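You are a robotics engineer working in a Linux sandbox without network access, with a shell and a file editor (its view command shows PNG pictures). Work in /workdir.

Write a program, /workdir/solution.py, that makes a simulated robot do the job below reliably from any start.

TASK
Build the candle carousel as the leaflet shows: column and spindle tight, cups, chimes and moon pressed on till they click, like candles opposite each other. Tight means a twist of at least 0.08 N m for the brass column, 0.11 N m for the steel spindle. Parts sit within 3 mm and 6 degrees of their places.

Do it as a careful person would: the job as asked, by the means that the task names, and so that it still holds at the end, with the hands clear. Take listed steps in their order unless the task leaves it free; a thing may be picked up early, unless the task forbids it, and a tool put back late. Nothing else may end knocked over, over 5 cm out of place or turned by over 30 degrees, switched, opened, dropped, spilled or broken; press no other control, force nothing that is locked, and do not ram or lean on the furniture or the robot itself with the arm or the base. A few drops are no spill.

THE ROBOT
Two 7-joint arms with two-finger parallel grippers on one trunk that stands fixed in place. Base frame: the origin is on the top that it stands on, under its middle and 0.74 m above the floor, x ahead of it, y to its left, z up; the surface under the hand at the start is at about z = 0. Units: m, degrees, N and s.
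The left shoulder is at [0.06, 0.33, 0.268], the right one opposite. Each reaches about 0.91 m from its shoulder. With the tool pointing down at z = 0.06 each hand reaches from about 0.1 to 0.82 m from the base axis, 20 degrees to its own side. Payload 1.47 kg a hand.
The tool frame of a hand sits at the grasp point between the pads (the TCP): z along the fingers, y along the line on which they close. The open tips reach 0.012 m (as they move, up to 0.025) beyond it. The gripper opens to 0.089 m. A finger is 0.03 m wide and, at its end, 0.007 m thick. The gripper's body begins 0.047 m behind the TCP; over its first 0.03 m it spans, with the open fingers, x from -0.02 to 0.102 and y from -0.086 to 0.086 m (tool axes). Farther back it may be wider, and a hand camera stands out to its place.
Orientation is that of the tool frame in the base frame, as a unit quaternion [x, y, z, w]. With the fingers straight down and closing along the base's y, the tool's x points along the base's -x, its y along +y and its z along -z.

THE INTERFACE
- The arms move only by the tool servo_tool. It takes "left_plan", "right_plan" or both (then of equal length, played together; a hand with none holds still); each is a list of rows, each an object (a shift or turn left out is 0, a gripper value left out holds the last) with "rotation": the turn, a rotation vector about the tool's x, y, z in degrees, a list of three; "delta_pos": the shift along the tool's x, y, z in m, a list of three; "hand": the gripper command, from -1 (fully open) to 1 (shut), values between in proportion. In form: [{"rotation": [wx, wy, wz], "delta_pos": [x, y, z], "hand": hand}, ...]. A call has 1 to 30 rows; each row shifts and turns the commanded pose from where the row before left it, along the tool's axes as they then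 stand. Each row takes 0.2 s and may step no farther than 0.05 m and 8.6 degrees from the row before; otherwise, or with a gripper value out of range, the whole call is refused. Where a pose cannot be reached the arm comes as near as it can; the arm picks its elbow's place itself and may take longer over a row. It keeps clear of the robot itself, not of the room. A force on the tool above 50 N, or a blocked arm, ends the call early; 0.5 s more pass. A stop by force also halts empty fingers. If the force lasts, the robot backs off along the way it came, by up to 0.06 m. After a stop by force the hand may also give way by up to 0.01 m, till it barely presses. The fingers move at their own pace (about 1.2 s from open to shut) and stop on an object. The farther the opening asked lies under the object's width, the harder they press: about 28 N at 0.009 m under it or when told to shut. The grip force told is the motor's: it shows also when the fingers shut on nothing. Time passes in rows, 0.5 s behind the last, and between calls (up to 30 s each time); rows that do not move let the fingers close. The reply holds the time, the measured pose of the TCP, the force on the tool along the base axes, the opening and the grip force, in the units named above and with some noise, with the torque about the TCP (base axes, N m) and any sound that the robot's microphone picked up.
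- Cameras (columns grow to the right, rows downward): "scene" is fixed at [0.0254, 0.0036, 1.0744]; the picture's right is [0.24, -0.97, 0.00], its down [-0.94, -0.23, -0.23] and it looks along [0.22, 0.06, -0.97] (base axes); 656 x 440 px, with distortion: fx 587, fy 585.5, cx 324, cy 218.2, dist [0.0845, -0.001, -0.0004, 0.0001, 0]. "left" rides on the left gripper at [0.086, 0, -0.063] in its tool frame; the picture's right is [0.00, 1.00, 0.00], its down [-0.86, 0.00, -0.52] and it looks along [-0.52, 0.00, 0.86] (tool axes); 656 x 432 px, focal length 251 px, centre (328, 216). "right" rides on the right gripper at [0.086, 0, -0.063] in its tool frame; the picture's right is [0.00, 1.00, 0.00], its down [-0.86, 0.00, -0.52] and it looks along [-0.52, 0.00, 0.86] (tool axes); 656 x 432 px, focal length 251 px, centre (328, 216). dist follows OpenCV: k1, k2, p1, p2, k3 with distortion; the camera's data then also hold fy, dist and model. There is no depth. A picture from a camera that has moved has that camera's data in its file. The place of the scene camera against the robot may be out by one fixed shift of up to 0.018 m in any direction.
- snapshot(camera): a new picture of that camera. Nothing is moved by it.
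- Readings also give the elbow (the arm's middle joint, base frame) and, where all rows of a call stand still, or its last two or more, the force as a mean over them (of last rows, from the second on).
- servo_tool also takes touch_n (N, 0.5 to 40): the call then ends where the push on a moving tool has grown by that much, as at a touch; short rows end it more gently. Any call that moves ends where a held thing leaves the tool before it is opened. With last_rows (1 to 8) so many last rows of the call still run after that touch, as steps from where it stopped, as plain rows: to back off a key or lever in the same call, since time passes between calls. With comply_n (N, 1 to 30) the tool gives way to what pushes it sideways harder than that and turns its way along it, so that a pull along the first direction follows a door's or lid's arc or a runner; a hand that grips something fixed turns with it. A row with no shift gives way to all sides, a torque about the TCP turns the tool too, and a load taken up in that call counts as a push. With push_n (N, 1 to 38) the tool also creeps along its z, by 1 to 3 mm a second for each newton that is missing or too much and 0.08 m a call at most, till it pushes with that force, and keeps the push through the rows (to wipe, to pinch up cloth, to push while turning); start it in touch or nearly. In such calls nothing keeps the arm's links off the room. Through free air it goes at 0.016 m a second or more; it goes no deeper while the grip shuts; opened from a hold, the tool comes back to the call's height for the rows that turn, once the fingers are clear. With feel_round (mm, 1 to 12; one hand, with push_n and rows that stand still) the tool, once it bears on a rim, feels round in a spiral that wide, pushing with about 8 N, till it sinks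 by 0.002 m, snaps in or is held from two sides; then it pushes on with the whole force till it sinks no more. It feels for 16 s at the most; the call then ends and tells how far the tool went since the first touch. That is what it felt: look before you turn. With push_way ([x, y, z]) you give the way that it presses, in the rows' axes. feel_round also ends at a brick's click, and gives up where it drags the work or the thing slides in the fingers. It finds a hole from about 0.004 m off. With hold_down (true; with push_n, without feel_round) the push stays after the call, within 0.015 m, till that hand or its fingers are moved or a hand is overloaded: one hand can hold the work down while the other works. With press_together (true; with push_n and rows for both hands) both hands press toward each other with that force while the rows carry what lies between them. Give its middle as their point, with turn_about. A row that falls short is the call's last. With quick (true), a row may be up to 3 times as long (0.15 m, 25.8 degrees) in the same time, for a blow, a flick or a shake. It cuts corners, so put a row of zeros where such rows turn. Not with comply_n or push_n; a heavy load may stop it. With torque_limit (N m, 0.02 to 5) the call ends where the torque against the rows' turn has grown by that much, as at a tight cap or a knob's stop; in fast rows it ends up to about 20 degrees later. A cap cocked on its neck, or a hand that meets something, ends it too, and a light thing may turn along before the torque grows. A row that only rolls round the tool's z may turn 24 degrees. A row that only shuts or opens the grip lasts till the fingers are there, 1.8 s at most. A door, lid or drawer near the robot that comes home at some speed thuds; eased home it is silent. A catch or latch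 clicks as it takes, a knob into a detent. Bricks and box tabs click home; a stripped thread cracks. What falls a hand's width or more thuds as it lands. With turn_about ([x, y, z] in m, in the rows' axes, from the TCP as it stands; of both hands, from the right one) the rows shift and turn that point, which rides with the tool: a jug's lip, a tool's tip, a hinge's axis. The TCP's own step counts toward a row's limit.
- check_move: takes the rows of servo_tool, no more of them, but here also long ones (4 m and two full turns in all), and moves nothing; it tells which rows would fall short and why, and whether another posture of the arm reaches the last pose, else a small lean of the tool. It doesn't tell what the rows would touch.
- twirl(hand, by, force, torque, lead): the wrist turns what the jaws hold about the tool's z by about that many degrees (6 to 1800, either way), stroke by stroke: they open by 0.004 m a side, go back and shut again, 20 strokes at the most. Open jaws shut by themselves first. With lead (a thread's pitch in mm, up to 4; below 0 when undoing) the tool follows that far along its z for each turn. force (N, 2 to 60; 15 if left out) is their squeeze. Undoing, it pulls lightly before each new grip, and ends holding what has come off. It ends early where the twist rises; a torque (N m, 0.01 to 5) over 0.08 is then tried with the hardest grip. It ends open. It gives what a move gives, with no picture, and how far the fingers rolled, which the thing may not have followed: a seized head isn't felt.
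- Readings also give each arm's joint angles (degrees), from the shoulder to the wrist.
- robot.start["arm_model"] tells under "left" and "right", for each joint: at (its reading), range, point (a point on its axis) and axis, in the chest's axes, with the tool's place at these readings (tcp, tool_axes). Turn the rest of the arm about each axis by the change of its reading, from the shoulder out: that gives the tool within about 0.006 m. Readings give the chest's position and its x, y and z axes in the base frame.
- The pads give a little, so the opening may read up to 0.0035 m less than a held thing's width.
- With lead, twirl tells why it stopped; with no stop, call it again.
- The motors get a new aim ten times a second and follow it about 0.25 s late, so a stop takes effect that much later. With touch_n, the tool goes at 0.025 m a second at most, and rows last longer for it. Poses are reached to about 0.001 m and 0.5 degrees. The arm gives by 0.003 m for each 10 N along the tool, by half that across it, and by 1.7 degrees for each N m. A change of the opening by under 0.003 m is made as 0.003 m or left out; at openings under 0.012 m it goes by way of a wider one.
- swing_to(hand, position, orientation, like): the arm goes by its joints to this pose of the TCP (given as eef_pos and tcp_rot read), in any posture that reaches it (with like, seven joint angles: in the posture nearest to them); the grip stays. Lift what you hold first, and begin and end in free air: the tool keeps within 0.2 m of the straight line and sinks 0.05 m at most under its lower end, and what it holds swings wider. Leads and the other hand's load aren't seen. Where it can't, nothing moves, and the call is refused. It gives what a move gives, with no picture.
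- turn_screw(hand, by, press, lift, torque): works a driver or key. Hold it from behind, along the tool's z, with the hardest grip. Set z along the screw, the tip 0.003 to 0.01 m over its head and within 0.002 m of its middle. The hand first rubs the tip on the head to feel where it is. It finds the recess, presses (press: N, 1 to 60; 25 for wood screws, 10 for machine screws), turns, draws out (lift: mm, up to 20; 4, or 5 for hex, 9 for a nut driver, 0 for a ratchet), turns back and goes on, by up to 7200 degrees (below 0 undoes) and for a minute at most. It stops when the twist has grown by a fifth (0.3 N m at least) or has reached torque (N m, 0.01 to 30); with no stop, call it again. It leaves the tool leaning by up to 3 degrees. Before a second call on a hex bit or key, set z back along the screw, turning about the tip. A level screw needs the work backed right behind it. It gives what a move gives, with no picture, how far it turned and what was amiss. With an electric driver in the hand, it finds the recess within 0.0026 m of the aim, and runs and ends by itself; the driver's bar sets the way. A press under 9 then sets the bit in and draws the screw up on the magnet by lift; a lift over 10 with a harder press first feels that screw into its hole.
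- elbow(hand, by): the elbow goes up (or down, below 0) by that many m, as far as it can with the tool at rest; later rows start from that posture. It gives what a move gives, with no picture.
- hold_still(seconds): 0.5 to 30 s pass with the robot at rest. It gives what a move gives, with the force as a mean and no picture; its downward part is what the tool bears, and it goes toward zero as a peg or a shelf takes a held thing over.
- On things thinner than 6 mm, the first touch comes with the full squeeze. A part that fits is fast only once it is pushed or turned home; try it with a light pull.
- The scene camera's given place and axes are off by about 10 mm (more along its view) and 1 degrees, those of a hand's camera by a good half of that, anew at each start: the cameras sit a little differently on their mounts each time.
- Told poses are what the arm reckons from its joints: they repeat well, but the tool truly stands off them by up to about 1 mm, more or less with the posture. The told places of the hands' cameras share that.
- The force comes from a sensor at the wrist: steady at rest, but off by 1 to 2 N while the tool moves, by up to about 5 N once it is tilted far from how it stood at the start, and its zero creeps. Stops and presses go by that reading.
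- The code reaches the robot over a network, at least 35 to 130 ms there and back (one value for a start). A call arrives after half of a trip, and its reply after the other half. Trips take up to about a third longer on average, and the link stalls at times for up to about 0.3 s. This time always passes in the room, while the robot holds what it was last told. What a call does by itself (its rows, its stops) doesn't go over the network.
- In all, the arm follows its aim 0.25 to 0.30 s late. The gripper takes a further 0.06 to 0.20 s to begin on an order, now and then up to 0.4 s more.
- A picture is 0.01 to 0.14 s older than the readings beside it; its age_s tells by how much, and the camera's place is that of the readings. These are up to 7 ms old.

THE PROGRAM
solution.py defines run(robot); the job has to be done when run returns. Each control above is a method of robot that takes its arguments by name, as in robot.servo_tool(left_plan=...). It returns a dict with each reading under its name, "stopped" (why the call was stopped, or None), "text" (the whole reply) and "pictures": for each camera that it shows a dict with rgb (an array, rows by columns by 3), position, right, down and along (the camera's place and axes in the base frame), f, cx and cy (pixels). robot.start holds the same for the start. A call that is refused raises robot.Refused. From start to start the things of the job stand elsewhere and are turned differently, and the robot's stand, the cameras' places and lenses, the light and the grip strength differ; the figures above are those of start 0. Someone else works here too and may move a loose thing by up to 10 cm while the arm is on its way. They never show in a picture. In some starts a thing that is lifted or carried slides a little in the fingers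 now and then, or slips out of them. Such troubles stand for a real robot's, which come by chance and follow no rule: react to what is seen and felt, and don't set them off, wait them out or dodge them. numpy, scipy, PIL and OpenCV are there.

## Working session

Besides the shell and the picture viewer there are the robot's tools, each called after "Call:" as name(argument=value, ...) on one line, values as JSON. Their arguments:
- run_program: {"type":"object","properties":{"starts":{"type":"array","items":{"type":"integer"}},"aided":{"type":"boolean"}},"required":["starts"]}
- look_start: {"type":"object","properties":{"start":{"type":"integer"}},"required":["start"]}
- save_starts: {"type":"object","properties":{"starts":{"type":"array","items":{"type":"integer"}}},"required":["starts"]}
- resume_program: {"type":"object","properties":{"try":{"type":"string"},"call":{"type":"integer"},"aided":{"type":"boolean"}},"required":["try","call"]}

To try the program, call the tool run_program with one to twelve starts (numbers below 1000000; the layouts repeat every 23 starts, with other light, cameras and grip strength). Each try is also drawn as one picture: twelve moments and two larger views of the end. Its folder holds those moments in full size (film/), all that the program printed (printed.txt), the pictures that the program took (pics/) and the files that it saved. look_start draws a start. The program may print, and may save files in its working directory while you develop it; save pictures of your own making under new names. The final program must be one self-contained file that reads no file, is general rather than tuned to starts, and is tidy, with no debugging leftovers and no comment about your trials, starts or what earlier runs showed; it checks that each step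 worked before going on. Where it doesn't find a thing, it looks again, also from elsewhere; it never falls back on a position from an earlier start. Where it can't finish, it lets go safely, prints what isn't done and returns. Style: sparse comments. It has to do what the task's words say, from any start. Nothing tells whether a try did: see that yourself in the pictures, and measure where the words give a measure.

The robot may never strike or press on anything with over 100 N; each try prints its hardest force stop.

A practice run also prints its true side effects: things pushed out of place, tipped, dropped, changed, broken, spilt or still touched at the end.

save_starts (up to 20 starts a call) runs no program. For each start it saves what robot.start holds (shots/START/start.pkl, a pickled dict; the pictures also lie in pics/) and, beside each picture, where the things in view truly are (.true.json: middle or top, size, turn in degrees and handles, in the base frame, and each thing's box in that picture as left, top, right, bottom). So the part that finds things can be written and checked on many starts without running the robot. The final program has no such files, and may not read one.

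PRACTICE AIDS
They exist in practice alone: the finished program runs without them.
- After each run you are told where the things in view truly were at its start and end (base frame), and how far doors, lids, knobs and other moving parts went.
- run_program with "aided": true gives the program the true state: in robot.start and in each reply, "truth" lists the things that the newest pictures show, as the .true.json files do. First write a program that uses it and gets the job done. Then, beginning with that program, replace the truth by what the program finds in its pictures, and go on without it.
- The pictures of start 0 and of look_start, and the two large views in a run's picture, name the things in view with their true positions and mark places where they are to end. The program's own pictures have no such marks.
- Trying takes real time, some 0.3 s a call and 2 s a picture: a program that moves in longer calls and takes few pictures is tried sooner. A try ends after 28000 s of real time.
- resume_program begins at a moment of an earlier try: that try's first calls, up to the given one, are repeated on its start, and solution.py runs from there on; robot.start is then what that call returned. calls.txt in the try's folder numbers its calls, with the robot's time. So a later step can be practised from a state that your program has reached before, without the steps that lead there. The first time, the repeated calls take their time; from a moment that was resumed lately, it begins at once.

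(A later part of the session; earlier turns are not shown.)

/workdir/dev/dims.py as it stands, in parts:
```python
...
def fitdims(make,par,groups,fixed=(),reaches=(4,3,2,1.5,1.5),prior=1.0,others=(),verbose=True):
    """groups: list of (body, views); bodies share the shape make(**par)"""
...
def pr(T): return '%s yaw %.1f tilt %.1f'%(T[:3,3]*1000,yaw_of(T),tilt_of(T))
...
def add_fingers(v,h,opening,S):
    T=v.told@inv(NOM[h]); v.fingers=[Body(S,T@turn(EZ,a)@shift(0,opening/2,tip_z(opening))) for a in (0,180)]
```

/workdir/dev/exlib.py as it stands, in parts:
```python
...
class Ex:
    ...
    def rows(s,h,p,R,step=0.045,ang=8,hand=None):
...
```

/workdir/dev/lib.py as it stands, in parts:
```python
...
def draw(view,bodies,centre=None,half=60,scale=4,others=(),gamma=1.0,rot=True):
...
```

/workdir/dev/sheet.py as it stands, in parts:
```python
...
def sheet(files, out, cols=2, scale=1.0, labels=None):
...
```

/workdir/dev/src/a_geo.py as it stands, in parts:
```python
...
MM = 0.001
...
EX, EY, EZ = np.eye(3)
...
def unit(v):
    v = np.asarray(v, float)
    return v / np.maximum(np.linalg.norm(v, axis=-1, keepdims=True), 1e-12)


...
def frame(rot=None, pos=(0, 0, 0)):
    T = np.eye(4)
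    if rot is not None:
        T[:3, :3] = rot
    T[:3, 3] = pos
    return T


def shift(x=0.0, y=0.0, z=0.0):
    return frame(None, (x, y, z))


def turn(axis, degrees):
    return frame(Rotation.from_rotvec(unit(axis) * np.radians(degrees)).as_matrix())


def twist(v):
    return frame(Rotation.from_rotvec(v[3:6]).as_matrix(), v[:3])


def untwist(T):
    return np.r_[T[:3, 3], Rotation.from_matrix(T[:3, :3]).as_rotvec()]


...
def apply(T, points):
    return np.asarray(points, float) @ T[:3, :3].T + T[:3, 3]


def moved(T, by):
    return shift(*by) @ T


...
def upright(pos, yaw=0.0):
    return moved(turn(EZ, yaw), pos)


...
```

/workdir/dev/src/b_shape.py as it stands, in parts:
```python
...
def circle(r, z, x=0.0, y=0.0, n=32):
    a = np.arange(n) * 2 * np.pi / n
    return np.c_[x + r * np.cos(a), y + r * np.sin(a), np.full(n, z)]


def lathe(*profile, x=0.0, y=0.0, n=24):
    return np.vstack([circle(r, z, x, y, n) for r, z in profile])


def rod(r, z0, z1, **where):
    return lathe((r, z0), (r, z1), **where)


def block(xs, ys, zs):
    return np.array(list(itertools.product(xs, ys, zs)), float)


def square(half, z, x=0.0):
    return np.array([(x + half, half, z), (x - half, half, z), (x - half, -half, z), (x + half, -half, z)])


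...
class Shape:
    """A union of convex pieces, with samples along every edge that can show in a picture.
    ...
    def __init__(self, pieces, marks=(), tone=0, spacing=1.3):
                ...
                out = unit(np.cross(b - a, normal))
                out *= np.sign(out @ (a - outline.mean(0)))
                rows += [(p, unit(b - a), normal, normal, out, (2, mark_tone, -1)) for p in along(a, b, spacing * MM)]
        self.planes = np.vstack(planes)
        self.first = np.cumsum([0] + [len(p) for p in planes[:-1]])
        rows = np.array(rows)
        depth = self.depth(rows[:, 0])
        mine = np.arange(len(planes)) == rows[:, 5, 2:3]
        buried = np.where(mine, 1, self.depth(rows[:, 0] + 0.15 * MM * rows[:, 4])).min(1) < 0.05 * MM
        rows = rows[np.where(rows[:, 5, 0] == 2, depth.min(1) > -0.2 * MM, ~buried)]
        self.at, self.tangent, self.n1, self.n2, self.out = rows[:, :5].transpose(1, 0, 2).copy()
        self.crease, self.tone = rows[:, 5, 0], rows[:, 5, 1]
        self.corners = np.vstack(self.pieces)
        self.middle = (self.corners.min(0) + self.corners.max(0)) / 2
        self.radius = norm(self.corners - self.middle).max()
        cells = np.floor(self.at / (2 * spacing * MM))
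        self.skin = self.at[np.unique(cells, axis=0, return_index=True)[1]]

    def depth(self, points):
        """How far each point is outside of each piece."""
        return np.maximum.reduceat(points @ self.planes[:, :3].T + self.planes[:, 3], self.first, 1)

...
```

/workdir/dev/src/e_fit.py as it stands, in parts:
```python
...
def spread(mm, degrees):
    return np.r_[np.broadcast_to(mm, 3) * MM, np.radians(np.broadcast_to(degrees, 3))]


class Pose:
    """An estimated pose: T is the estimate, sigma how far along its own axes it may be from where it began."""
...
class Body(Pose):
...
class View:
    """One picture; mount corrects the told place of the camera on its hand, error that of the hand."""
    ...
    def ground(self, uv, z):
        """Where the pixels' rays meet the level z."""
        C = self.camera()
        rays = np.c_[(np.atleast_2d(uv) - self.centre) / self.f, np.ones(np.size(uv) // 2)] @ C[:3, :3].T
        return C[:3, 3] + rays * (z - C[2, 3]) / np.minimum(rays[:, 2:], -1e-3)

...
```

View /workdir/dev/v/a.png

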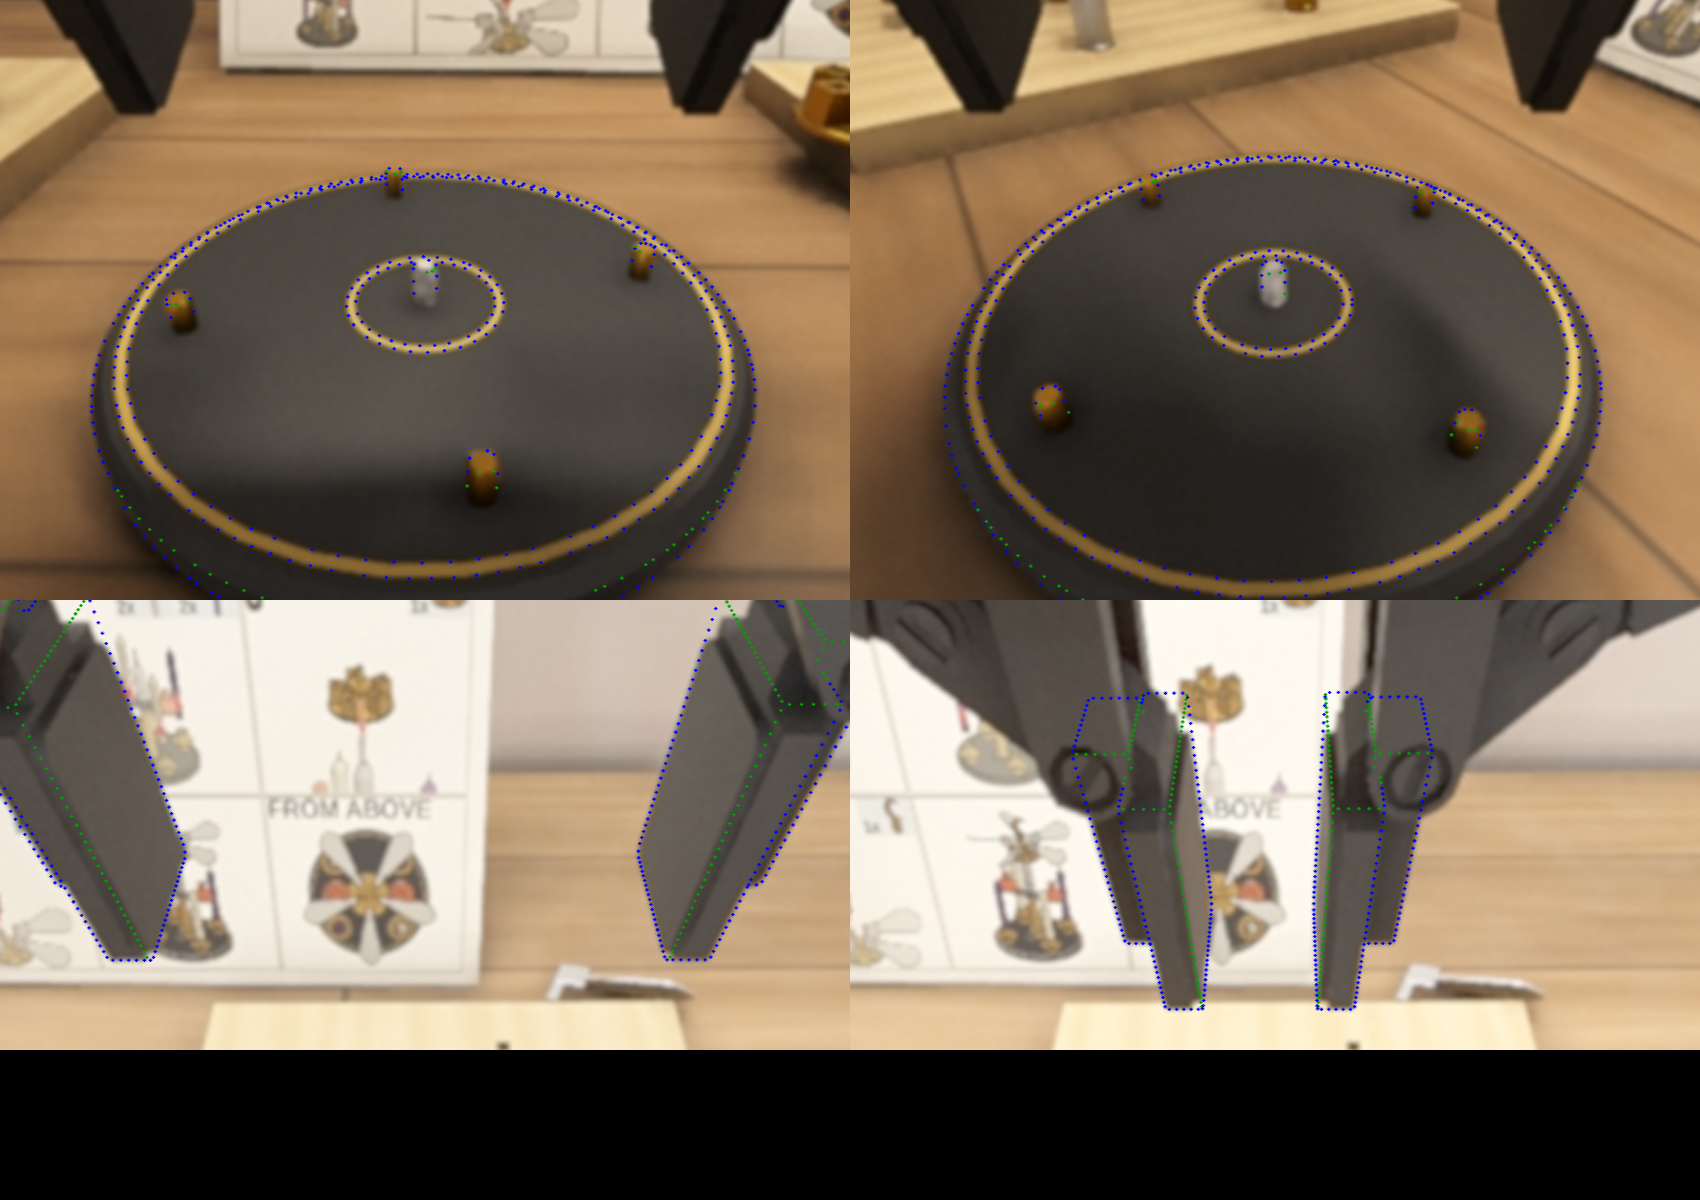

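```bash
cd /workdir; cat >> dev/dims.py <<'E'
import inspect
def defaults(f): return {k:v.default for k,v in inspect.signature(f).parameters.items()}
def mk_finger(w=15.1,t=7,tip=-0.1,c=1.2,bw=7.4,bt=13.7,bz=10.5,face=0.15):
    pad=np.vstack([block((-w,w),(face,t),(-37,tip-c)),block((c-w,w-c),(face,t),(tip,))])
    return Shape([pad,block((-bw,bw),(t-1,bt),(-37,-bz))],tone=-1,spacing=1.3)
def mk_hub(R=25,d=3,sr=18.5,so=5.5,si=3.3,sh=16,br=8.5,bh=24,pr_=2.5,ph=34,b0=20,nr=7):
    ps=[rod(R,0,d,n=48),rod(nr,d-1,b0+1),rod(br,b0,bh),rod(pr_,bh-1,ph,n=12)]; ms=[]
    for k in range(5):
        T=turn(EZ,72*k); ps.append(apply(T,block((sr-so,sr+so),(-so,so),(d-1,sh)))); ms.append((apply(T,square(si,sh,sr)),EZ,0))
    return Shape(ps,ms)
def mk_chime(R=17,z0=1,r1=16,z1=6,r2=12.5,z2=12,r3=6,z3=17,kr=6,H=30,c=1):
    return Shape([lathe((R,0),(R,z0),(r1,z1),(r2,z2),(r3,z3),n=32),lathe((kr,z3-2),(kr,H-c),(kr-c,H))])
def mk_bar(L=49,w=5.5,h=7,R=8.5,H=12,hr=4,px=43,pr_=2,ph=19,z0=0):
    return Shape([block((-L,L),(-w,w),(z0,h)),rod(R,0,H)]+[rod(pr_,h-1,ph,x=x,n=10) for x in (-px,px)],[(circle(hr,H,n=16),EZ,0),(circle(hr,0,n=16),-EZ,0)])
def mk_moon(r=7,h=17,cx=0,cz=29,R=12,ix=5,iz=31,ir=10,t=1.5,hr=2.8):
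    d=np.hypot(ix-cx,iz-cz); mid=np.arctan2(iz-cz,ix-cx); a=np.arccos((R*R+d*d-ir*ir)/(2*R*d)); b=np.arccos((R*R-d*d-ir*ir)/(2*ir*d))
    A=mid+np.linspace(a,2*np.pi-a,13); B=mid+np.linspace(b,2*np.pi-b,13)
    O=np.c_[cx+R*np.cos(A),cz+R*np.sin(A)]; I=np.c_[ix+ir*np.cos(B),iz+ir*np.sin(B)]
    ps=[rod(r,0,h)]+[np.array([(x,y,z) for x,z in (O[k],O[k+1],I[k],I[k+1]) for y in (-t,t)]) for k in range(12)]
    return Shape(ps,[(circle(hr,0,n=12),-EZ,0)])
def mk_vane(pg=3,pl=14,b0=-3,b1=13,bw=4,bh=14,pitch=28,zc=7,w0=4.5,x1=52,w1=13.5,x2=60,w2=13.5,x3=67,w3=9,x4=71,w4=3,t=0.6):
    out=[(b1-1,w0),(x1,w1),(x2,w2),(x3,w3),(x4,w4)]
    blade=apply(shift(0,0,zc)@turn(EX,pitch),[(x,s*w,z) for x,w in out for s in (-1,1) for z in (-t,t)])
    return Shape([block((-pg,pg),(-pg,pg),(-pl,1)),block((b0,b1),(-bw,bw),(0,bh)),blade])
def load(run,hand='right',mount=None):
    P=[p for n,p in pickle.load(open(run+'/pics.pkl','rb'))]; S=mk_finger(); V=[View(p,mount) for p in P]
    for v,p in zip(V,P): add_fingers(v,p['cam'],p['reply'][p['cam']+'_opening'],S); v.error.sigma=spread(0.3,0.08)
    return V
E
cat > dev/t3.py <<'E'
exec(open('/workdir/dev/dims.py').read())
m=Pose(twist(np.r_[-4.09,-2.4,-8.64,0.42,8.84,-1.61]*MM)); V=load('runs/005_start0',mount=m)
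def px(i,u,v,k0): return np.array([655-(228+(u-400*((i-k0)%5))/2),431-(130+(v-380*((i-k0)//5))/2)])
print(V[17].ground(px(17,105,518,12),0.025),V[17].ground(px(17,252,525,12),0.022),V[22].ground(px(22,62,977,12),0.018),V[22].ground(px(22,254,900,12),0.018),V[32].ground(px(32,122,543,27),0.032))
hub=Body(mk_hub(),upright((0.358,-0.094,0.017),-27),spread((4,4,2),(0.3,0.3,30)))
bar=Body(mk_bar(),upright((0.172,-0.118,0.017),103),spread((4,4,2),(0.3,0.3,30)))
c=V[22].ground(px(22,254,900,12),0.018)[0]
ch=Body(mk_chime(),upright((c[0],c[1],0.017),0),spread((4,4,2),(0.3,0.3,0.01)))
a=V[17].ground(px(17,105,518,12),0.025)[0]
moon=Body(mk_moon(),frame(np.c_[EX,-EZ,-EY]*[1,-1,1],a),spread(4,20))
vane=Body(mk_vane(),upright((0.31,-0.239,0.018),-90),spread(4,(1,3,3)))
ims=[]
for b,vs in ((hub,(12,13,14,16)),(bar,(27,28,29,31)),(ch,(17,18,23,26)),(moon,(17,18,19,21)),(vane,(32,33,34,36))):
    fit([(V[i],b) for i in vs],reaches=(8,6,4,3,2)); print(pr(b.T))
    ims+=[draw(V[i],[b],half=(62,50) if b is not bar else (82,66),scale=4 if b is not bar else 3) for i in vs]
pickle.dump([b.T for b in (hub,bar,ch,moon,vane)],open('dev/p0.pkl','wb'))
sheet(ims,'dev/v/a.png',cols=4)
E
time python3 dev/t3.py
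```

```text
[[ 0.34 -0.14  0.02]] [[ 0.34 -0.18  0.02]] [[ 0.27 -0.12  0.02]] [[ 0.29 -0.18  0.02]] [[ 0.31 -0.24  0.03]]
[358.39 -94.76  17.46] yaw -26.8 tilt 0.1
[ 173.18 -118.18   16.89] yaw 102.8 tilt 0.3
[ 291.88 -179.83   15.3 ] yaw -0.0 tilt 0.0
[ 342.47 -139.67   26.51] yaw -3.7 tilt 98.1
[ 310.57 -239.31   18.83] yaw -90.2 tilt 1.7
real	0m1.204s
user	0m1.262s
sys	0m0.259s
```

View /workdir/dev/v/a.png

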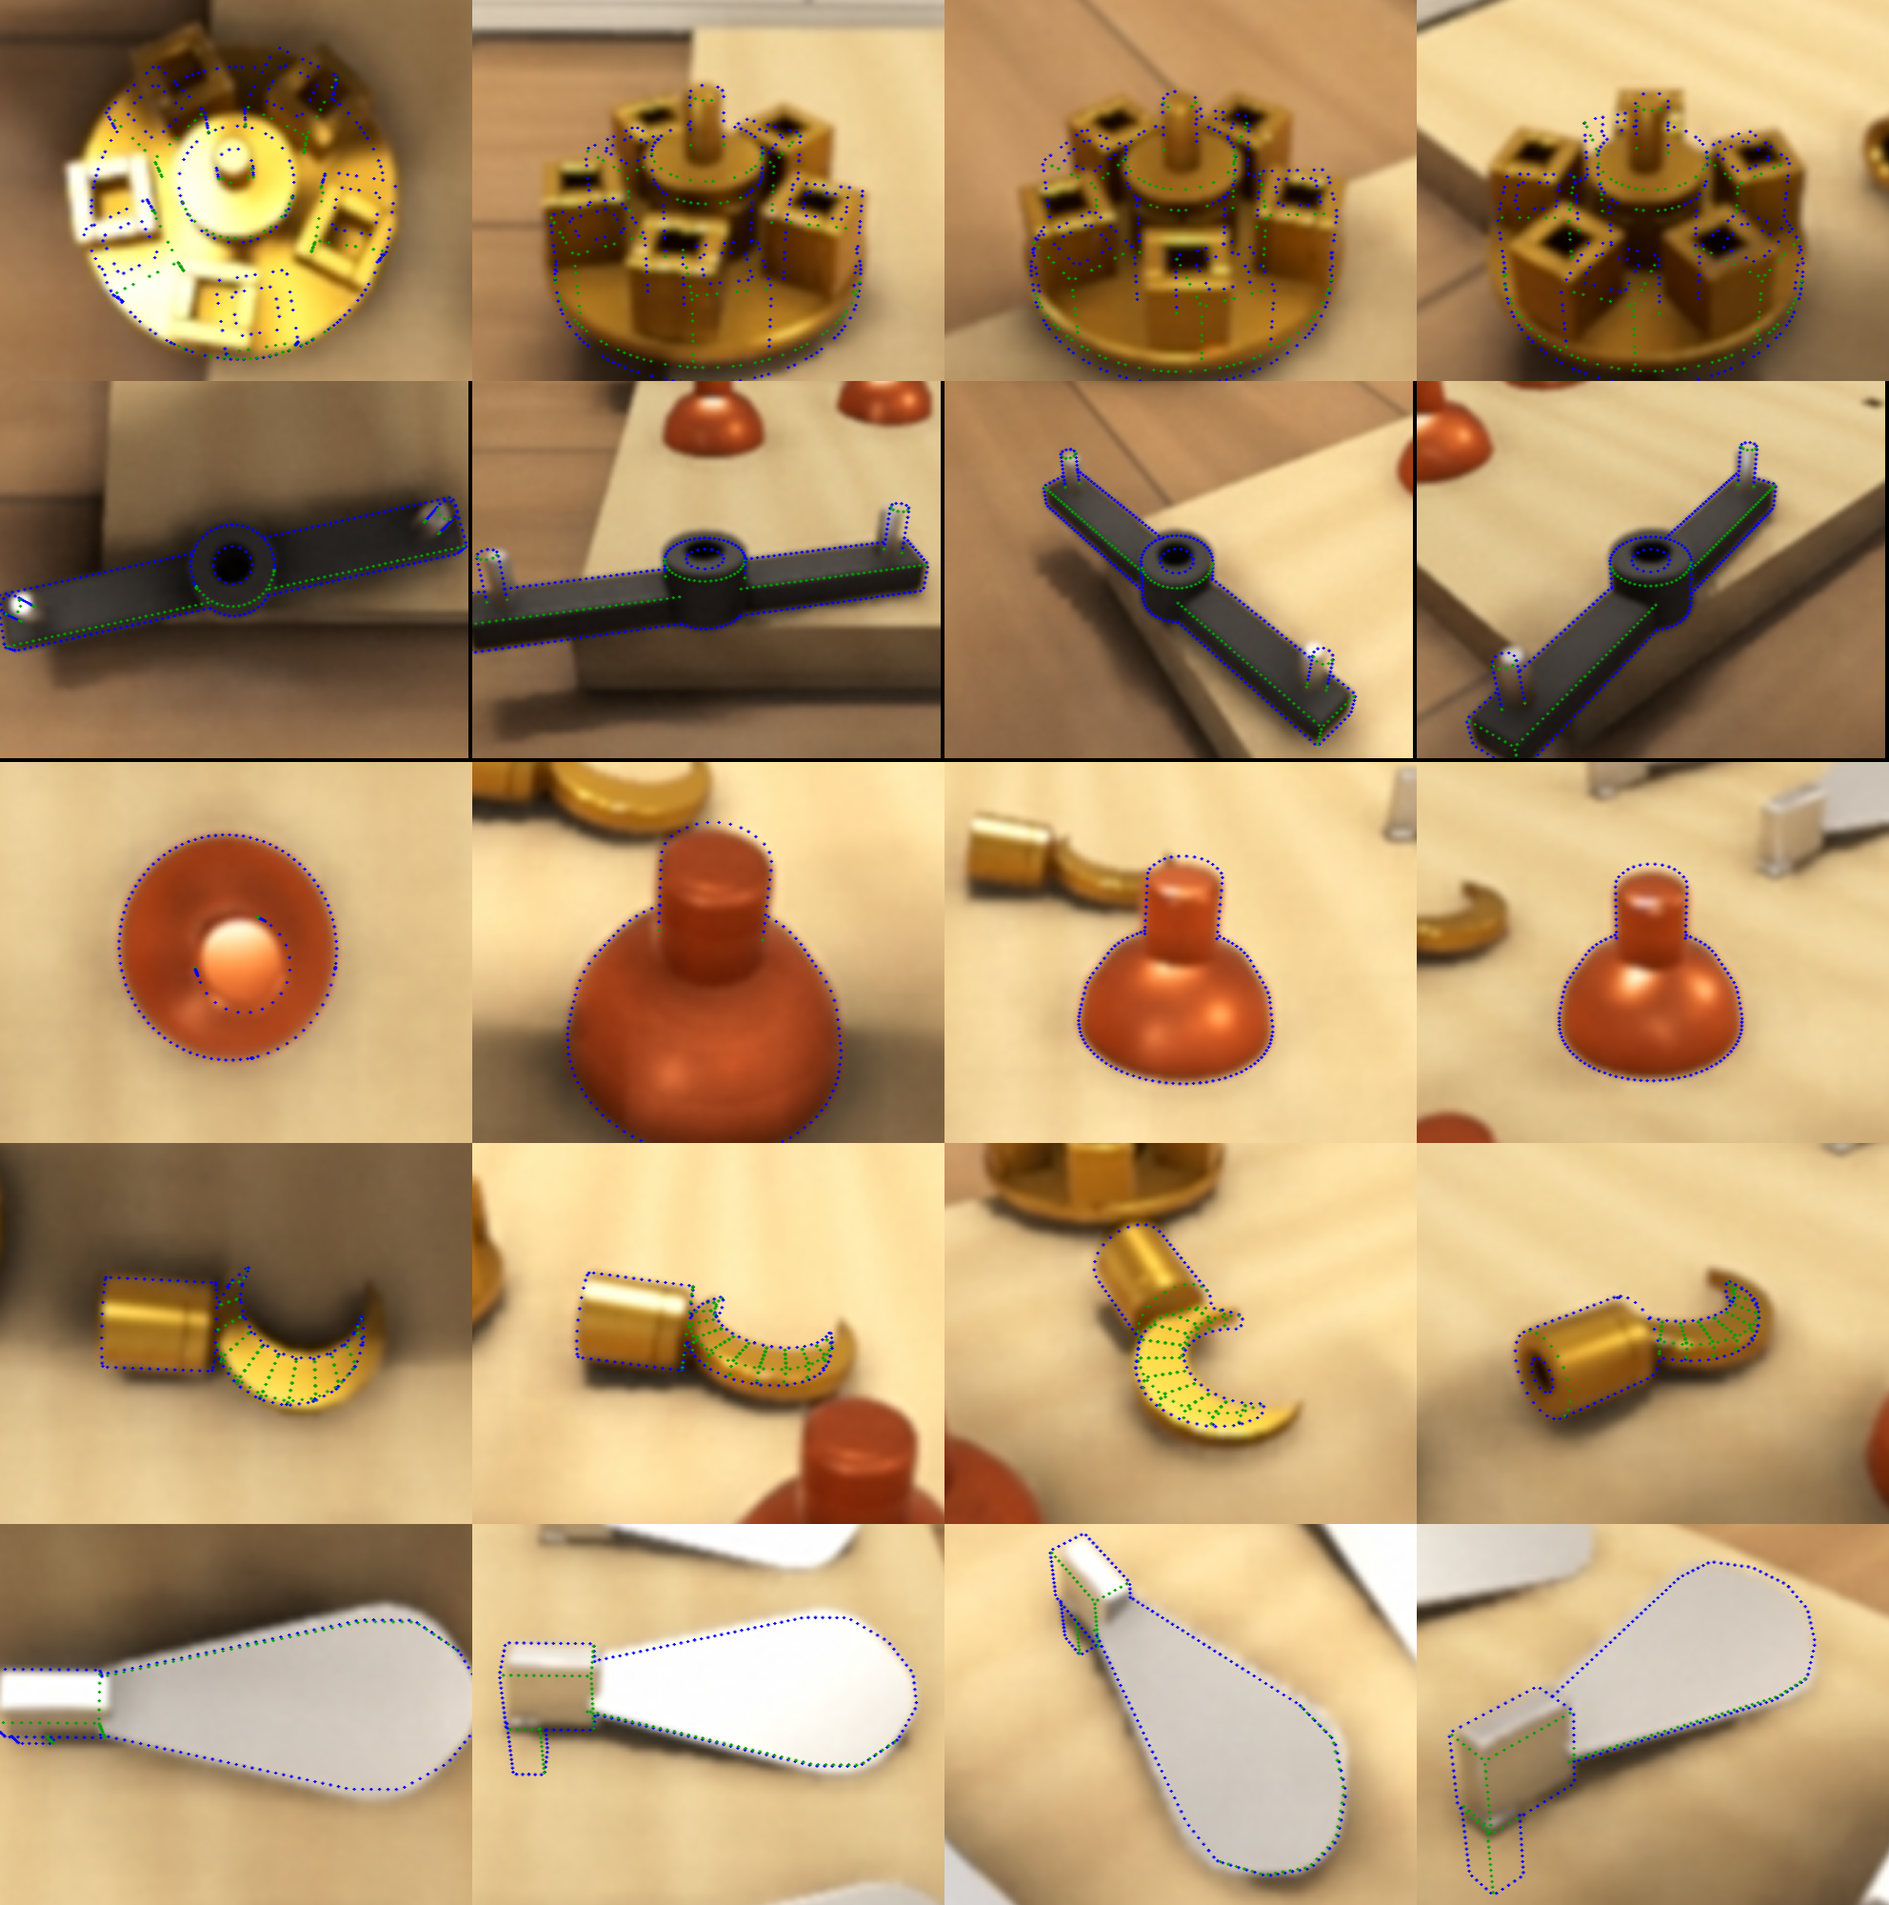

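```bash
cd /workdir; python3 - <<'E'
s=open('dev/src/b_shape.py').read()
s=s.replace("""        buried = np.where(mine, 1, self.depth(rows[:, 0] + 0.15 * MM * rows[:, 4])).min(1) < 0.05 * MM
""","""        probes = rows[:, 0] + 0.15 * MM * np.array([rows[:, 4], rows[:, 2] - 0.9 * rows[:, 3], rows[:, 3] - 0.9 * rows[:, 2]])
        buried = np.any([np.where(mine, 1, self.depth(p)).min(1) < 0 for p in probes], 0)
""")
open('dev/src/b_shape.py','w').write(s)
E
cat >> dev/dims.py <<'E'
def mk_hub(R=25,d0=2,d=5,sr=19,so=5.8,si=3.3,sh=18,br=8.5,bh=24,pr_=2.5,ph=34,b0=21,nr=7):
    ps=[rod(R,d0,d,n=48),rod(nr,0,b0+1),rod(br,b0,bh),rod(pr_,bh-1,ph,n=12)]; ms=[]
    for k in range(5):
        T=turn(EZ,72*k); ps.append(apply(T,block((sr-so,sr+so),(-so,so),(d-1,sh)))); ms.append((apply(T,square(si,sh,sr)),EZ,0))
    return Shape(ps,ms)
def mk_column(r=9,H=75,nr=3.8,nh=87,sr=3,sh=99):
    return Shape([rod(r,0,H),rod(nr,H-1,nh,n=16),lathe((sr,nh-1),(sr,sh-1),(sr-1,sh),n=16)])
def mk_spindle(r=8,H=40,ch=50,nr=2.3,sh=72):
    return Shape([lathe((r,0),(r,H),(nr,ch)),rod(nr,ch-1,sh,n=12)])
def mk_cup(sr=7,d0=11,d1=13.5,R=16,r=9.5,H=28,hr=7):
    return Shape([rod(sr,0,d0+1),rod(R,d0,d1,n=32),rod(r,d1-1,H)],[(circle(hr,H,n=24),EZ,0)])
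def mk_candle(r=6.5,H=94,tr=2,th=100):
    return Shape([lathe((r,0),(r,H),(tr,th))],spacing=1.6)
def board(x0,x1,y0,y1): return Body(Shape([block((x0,x1),(y0,y1),(0,18))],spacing=8),np.eye(4))
E
cat > dev/t3.py <<'E'
exec(open('/workdir/dev/dims.py').read())
m=Pose(twist(np.r_[-4.09,-2.4,-8.64,0.42,8.84,-1.61]*MM)); V=load('runs/005_start0',mount=m)
T=pickle.load(open('dev/p0.pkl','rb')); B=board(150,440,-320,-92)
ims=[]
def go(mk,T,sig,vs,fixed=(),show=None,V=V,half=(55,45),**kw):
    par={**defaults(mk),**kw}; b=Body(mk(**par),T,sig); vv=[V[i] for i in vs]
    fit([(v,b) for v in vv],[B],reaches=(6,4,3,2)); par=fitdims(mk,par,[(b,vv)],fixed=fixed,prior=1.5,others=[B]); print('   ',mk.__name__,pr(b.T))
    ims.extend(draw(V[i],[b],half=half,scale=4,others=[B]) for i in show)
go(mk_hub,upright((0.3584,-0.0948,0.018),-9),spread((2,2,0.1),(0.3,0.3,10)),(12,13,14,15,16,19,20,25),show=(12,13))
go(mk_bar,moved(T[1],(0,0,0.001)),spread((2,2,0.1),(0.3,0.3,10)),(27,28,29,30,31),fixed=('z0',),show=())
go(mk_chime,moved(T[2],(0,0,0.0027)),spread((2,2,0.1),(0.1,0.1,.01)),(17,18,19,21,22,23,24,25,26),fixed=('z0','z1','z2','c'),show=(),H=28,R=16.5,z3=15,z2=10.5,z1=5)
go(mk_moon,T[3],spread(2,10),(17,18,19,20,21,24,25,26,16),fixed=(),show=(17,20),R=13.5,cz=30.5,iz=32,ix=6,ir=11.5)
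go(mk_vane,T[4],spread(2,(0.5,3,3)),(32,33,34,35,36),fixed=('pl','x1','x2','x3','w4','t','pg'),show=(32,36),half=(55,45),w1=15,w2=15,w3=10.5,b1=14.5,bh=13)
ml=Pose(np.eye(4),spread(8,0.6)); W=load('runs/006_start0',mount=ml)
fit([(v,f) for v in W[12:19] for f in v.fingers],reaches=(30,20,12,8,5,3,2,1.5)); print(untwist(ml.T)*1000)
B=board(150,460,230,450)
bs=[Body(mk_column(),upright((0.38,0.261,0.008)),spread((2,2,0.3),0.1)),Body(mk_spindle(),upright((0.27,0.261,0.008)),spread((2,2,0.3),0.1))]+[Body(mk_cup(),upright((x,0.341,0.018)),spread((2,2,0.3),0.1)) for x in (0.205,0.275,0.345,0.415)]+[Body(mk_candle(),upright((x,0.416,0.004)),spread((2,2,0.3),0.1)) for x in (0.275,0.345,0.415)]
fit([(v,b) for v in W[12:20] for b in bs+v.fingers],[B],reaches=(6,4,3,2)); print(untwist(ml.T)*1000); ml.sigma=None
for mk,g in ((mk_column,bs[:1]),(mk_spindle,bs[1:2]),(mk_cup,bs[2:6]),(mk_candle,bs[6:])):
    fitdims(mk,defaults(mk),[(b,W[12:20]) for b in g],prior=2,others=bs+[B]); print('   ',pr(g[0].T))
ims+=[draw(W[i],[b],half=(55,45) if k else (82,67),scale=4 if k else 2.68,others=bs+[B]) for i,b,k in ((13,bs[0],0),(14,bs[0],0),(16,bs[1],1),(19,bs[3],1),(16,bs[3],1),(19,bs[6],0))]
sheet(ims,'dev/v/a.png',cols=4)
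E
time python3 dev/t3.py
```

```text
R=26.19(0.06) d0=3.69(0.25) d=6.59(0.27) sr=19.01(0.07) so=6.45(0.05) si=4.54(0.08) sh=17.37(0.23) br=9.23(0.08) bh=21.28(0.26) pr_=2.89(0.09) ph=32.59(0.30) b0=20.60(0.26) nr=9.16(0.08) | med 0.66
    mk_hub [359.55 -94.36  17.99] yaw -8.2 tilt 0.2
L=48.31(0.08) w=5.63(0.03) h=6.73(0.10) R=8.77(0.05) H=13.48(0.11) hr=3.96(0.10) px=40.96(0.09) pr_=2.43(0.06) ph=17.68(0.18) | med 0.23
    mk_bar [ 172.56 -118.27   17.89] yaw 102.8 tilt 0.4
R=16.58(0.03) r1=15.84(0.04) r2=12.89(0.05) r3=6.85(1.12) z3=15.94(1.02) kr=6.15(0.03) H=27.74(0.07) | med 0.12
    mk_chime [ 290.28 -179.34   17.86] yaw 0.0 tilt 0.1
r=6.83(0.03) h=15.56(0.09) cx=2.20(0.15) cz=30.94(0.08) R=13.81(0.04) ix=8.09(0.16) iz=31.02(0.09) ir=11.10(0.04) t=1.73(0.04) hr=2.98(0.13) | med 0.25
    mk_moon [ 342.48 -139.72   26.91] yaw -3.6 tilt 99.9
b0=-2.12(0.15) b1=14.10(0.18) bw=2.92(0.06) bh=13.95(0.22) pitch=24.65(0.59) zc=7.49(0.20) w0=5.27(0.06) w1=14.99(0.06) w2=15.26(0.11) w3=9.24(0.21) x4=71.09(0.17) | med 0.17
    mk_vane [ 310.98 -239.23   18.92] yaw -90.3 tilt 1.5
[ 6.45  0.21  4.26 13.61  6.11  2.51]
[ 6.25 -0.44  4.59  6.42  7.94  2.26]
r=8.57(0.02) H=75.05(0.37) nr=3.81(0.04) nh=87.08(0.38) sr=2.79(0.04) sh=98.95(0.35) | med 0.23
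    [379.86 261.64   8.  ] yaw -0.0 tilt 0.2
r=7.96(0.03) H=39.62(0.41) ch=51.90(0.39) nr=1.91(0.02) sh=70.18(0.37) | med 0.17
    [270.41 261.76   8.  ] yaw 0.0 tilt 0.0
sr=8.49(0.07) d0=11.08(0.10) d1=12.75(0.10) R=15.75(0.02) r=9.86(0.02) H=26.93(0.09) hr=6.48(0.03) | med 0.27
    [205.93 341.08  18.35] yaw -0.0 tilt 0.1
r=6.38(0.01) H=93.73(0.29) tr=2.32(0.10) th=99.25(0.28) | med 0.32
    [275.14 415.54   4.28] yaw 0.0 tilt 0.1
real	0m15.829s
user	0m19.928s
sys	0m0.369s
```

View /workdir/dev/v/a.png

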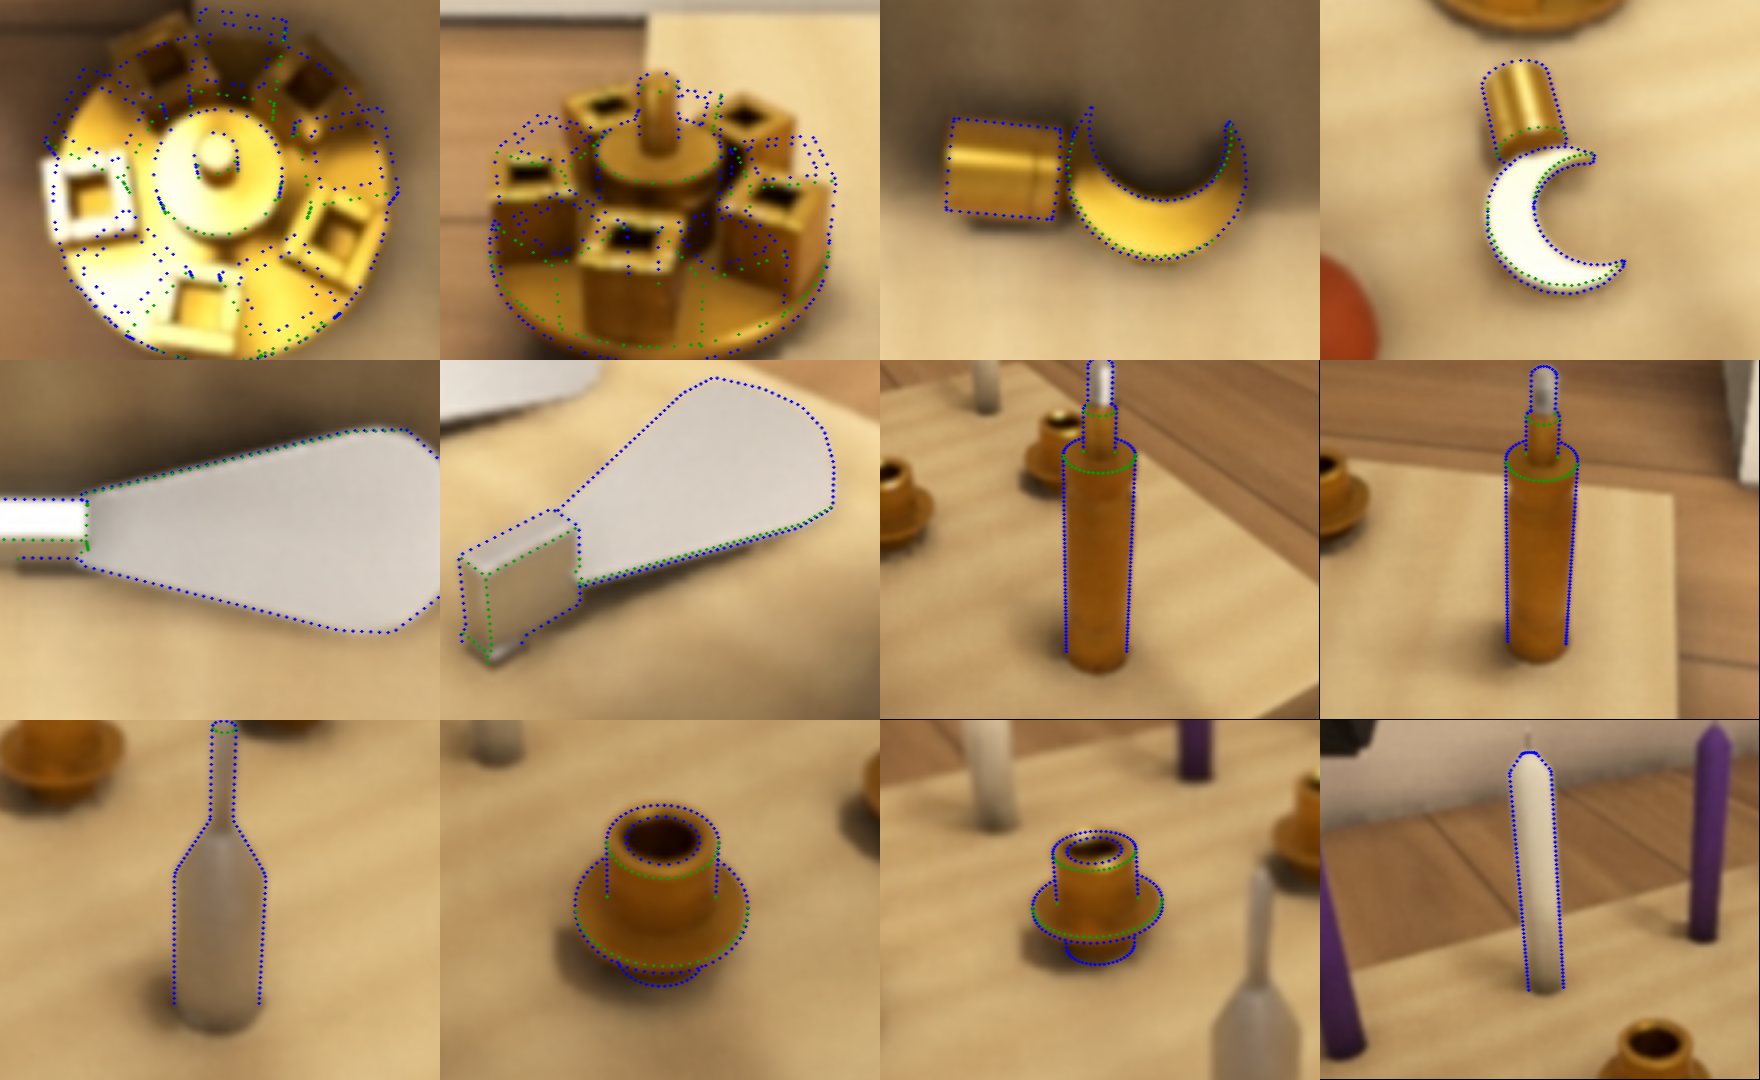

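```bash
cd /workdir; cat > dev/t3.py <<'E'
exec(open('/workdir/dev/dims.py').read())
m=Pose(twist(np.r_[-4.09,-2.4,-8.64,0.42,8.84,-1.61]*MM)); V=load('runs/005_start0',mount=m)
B=board(150,440,-320,-92)
ims=[]
def go(mk,T,sig,vs,fixed=(),show=None,V=V,half=(55,50),**kw):
    par={**defaults(mk),**kw}; b=Body(mk(**par),T,sig); vv=[V[i] for i in vs]
    fit([(v,b) for v in vv],[B],reaches=(4,3,2)); par=fitdims(mk,par,[(b,vv)],fixed=fixed,prior=1.5,others=[B],reaches=(3,2,2,1.5,1.5)); print('   ',mk.__name__,pr(b.T))
    ims.extend(draw(V[i],[b],half=half,scale=4,others=[B]) for i in show)
go(mk_hub,upright((0.3584,-0.0948,0.018),-45),spread((2,2,0.1),(0.3,0.3,10)),(12,13,14,15,16,19,20,25),show=(12,13,14,16),d0=3,d=5,sh=19,br=9,nr=8.5)
sheet(ims,'dev/v/a.png',cols=4)
# room: post, walls, boards, leaflet from scene pictures
def sray(p,u,v):
    K=np.array([[p['f'],0,p['cx']],[0,p['fy'],p['cy']],[0,0,1]]); x,y=cv2.undistortPoints(np.array([[[u,v]]],float),K,p['dist'])[0,0]
    return p['position'],unit(p['along']+x*p['right']+y*p['down'])
S={i:pickle.load(open(f'shots/{i}/start.pkl','rb'))['pictures']['scene'] for i in range(23)}
def gr(i,u,v,z=0): o,r=sray(S[i],u,v); return (o+r*(z-o[2])/r[2])*1000
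def pl(i,u,v): o,r=sray(S[i],u,v); return (o-r*o[1]/r[1])*1000
print('corner',gr(19,197,117),gr(20,1640-1312,140),gr(21,335,492-440),gr(22,1003-656,620-440),gr(13,991-656,192),gr(14,1563-1312,160),gr(15,320,527-440))
print('boards',gr(0,144,74,.018),gr(0,266,99,.018),gr(0,229,243,.018),gr(0,101,217,.018),gr(0,425,134,.018),gr(0,397,290,.018),gr(0,531,311,.018))
print('boards3',gr(3,156,570-440,.018),gr(3,279,579-440,.018),gr(3,254,729-440,.018),gr(3,120,715-440,.018),gr(3,430,603-440,.018),gr(3,563,609-440,.018),gr(3,568,767-440,.018),gr(3,425,752-440,.018))
print('post',pl(13,150,215),pl(13,20,220),pl(13,70,280),pl(13,137,280),pl(13,100,205),pl(13,38,0),pl(13,14,0),pl(13,100,255))
print('cloth',gr(19,500,245),gr(19,525,236),gr(19,560,260),gr(11,545,213),gr(11,520,240),gr(17,574,165),gr(17,600,112),gr(1,530,60),gr(1,560,110),gr(12,507,55),gr(6,617,360),gr(8,605,390))
E
time python3 dev/t3.py
```

```text
R=26.11(0.06) d0=3.70(0.25) d=6.41(0.27) sr=18.88(0.04) so=6.01(0.03) si=3.06(0.05) sh=18.81(0.22) br=9.23(0.08) bh=21.23(0.26) pr_=2.88(0.09) ph=32.50(0.30) b0=20.64(0.26) nr=9.15(0.08) | med 0.33
    mk_hub [359.48 -94.5   17.99] yaw -45.1 tilt 0.1
corner [758.7  649.57   0.  ] [724.27 469.75   0.  ] [595.92 660.76   0.  ] [666.74 454.98   0.  ] [800.53 558.09   0.  ] [768.72 610.37   0.  ] [748.39 658.04  -0.  ]
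boards [466.42 470.72  18.  ] [473.75 228.8   18.  ] [182.91 220.87  18.  ] [174.77 460.11  18.  ] [475.97 -84.47  18.  ] [171.71 -95.34  18.  ] [ 192.4  -330.97   18.  ]
boards3 [487.07 404.62  18.  ] [503.29 167.03  18.  ] [203.96 159.16  18.  ] [195.72 395.53  18.  ] [ 493.92 -125.61   18.  ] [ 515.99 -370.69   18.  ] [ 218.21 -379.16   18.  ] [ 207.1 -140.3   18. ]
post [ 75.57   0.   103.12] [-117.8     0.    115.98] [-57.29   0.     8.98] [46.81  0.   -9.22] [ -3.01   0.   128.32] [-60.13   0.   437.76] [-90.53   0.   434.74] [-9.31  0.   44.12]
cloth [ 284.71 -519.16    0.  ] [ 325.67 -600.61    0.  ] [ 254.42 -674.97    0.  ] [ 340.74 -612.79    0.  ] [ 262.9  -522.79    0.  ] [ 222.83 -591.71    0.  ] [ 319.46 -705.35    0.  ] [ 307.32 -608.46    0.  ] [ 181.38 -524.37    0.  ] [ 305.13 -732.81    0.  ] [ 166.43 -496.09    0.  ] [ 115.51 -586.83    0.  ]
real	0m4.305s
user	0m7.657s
sys	0m0.226s
```

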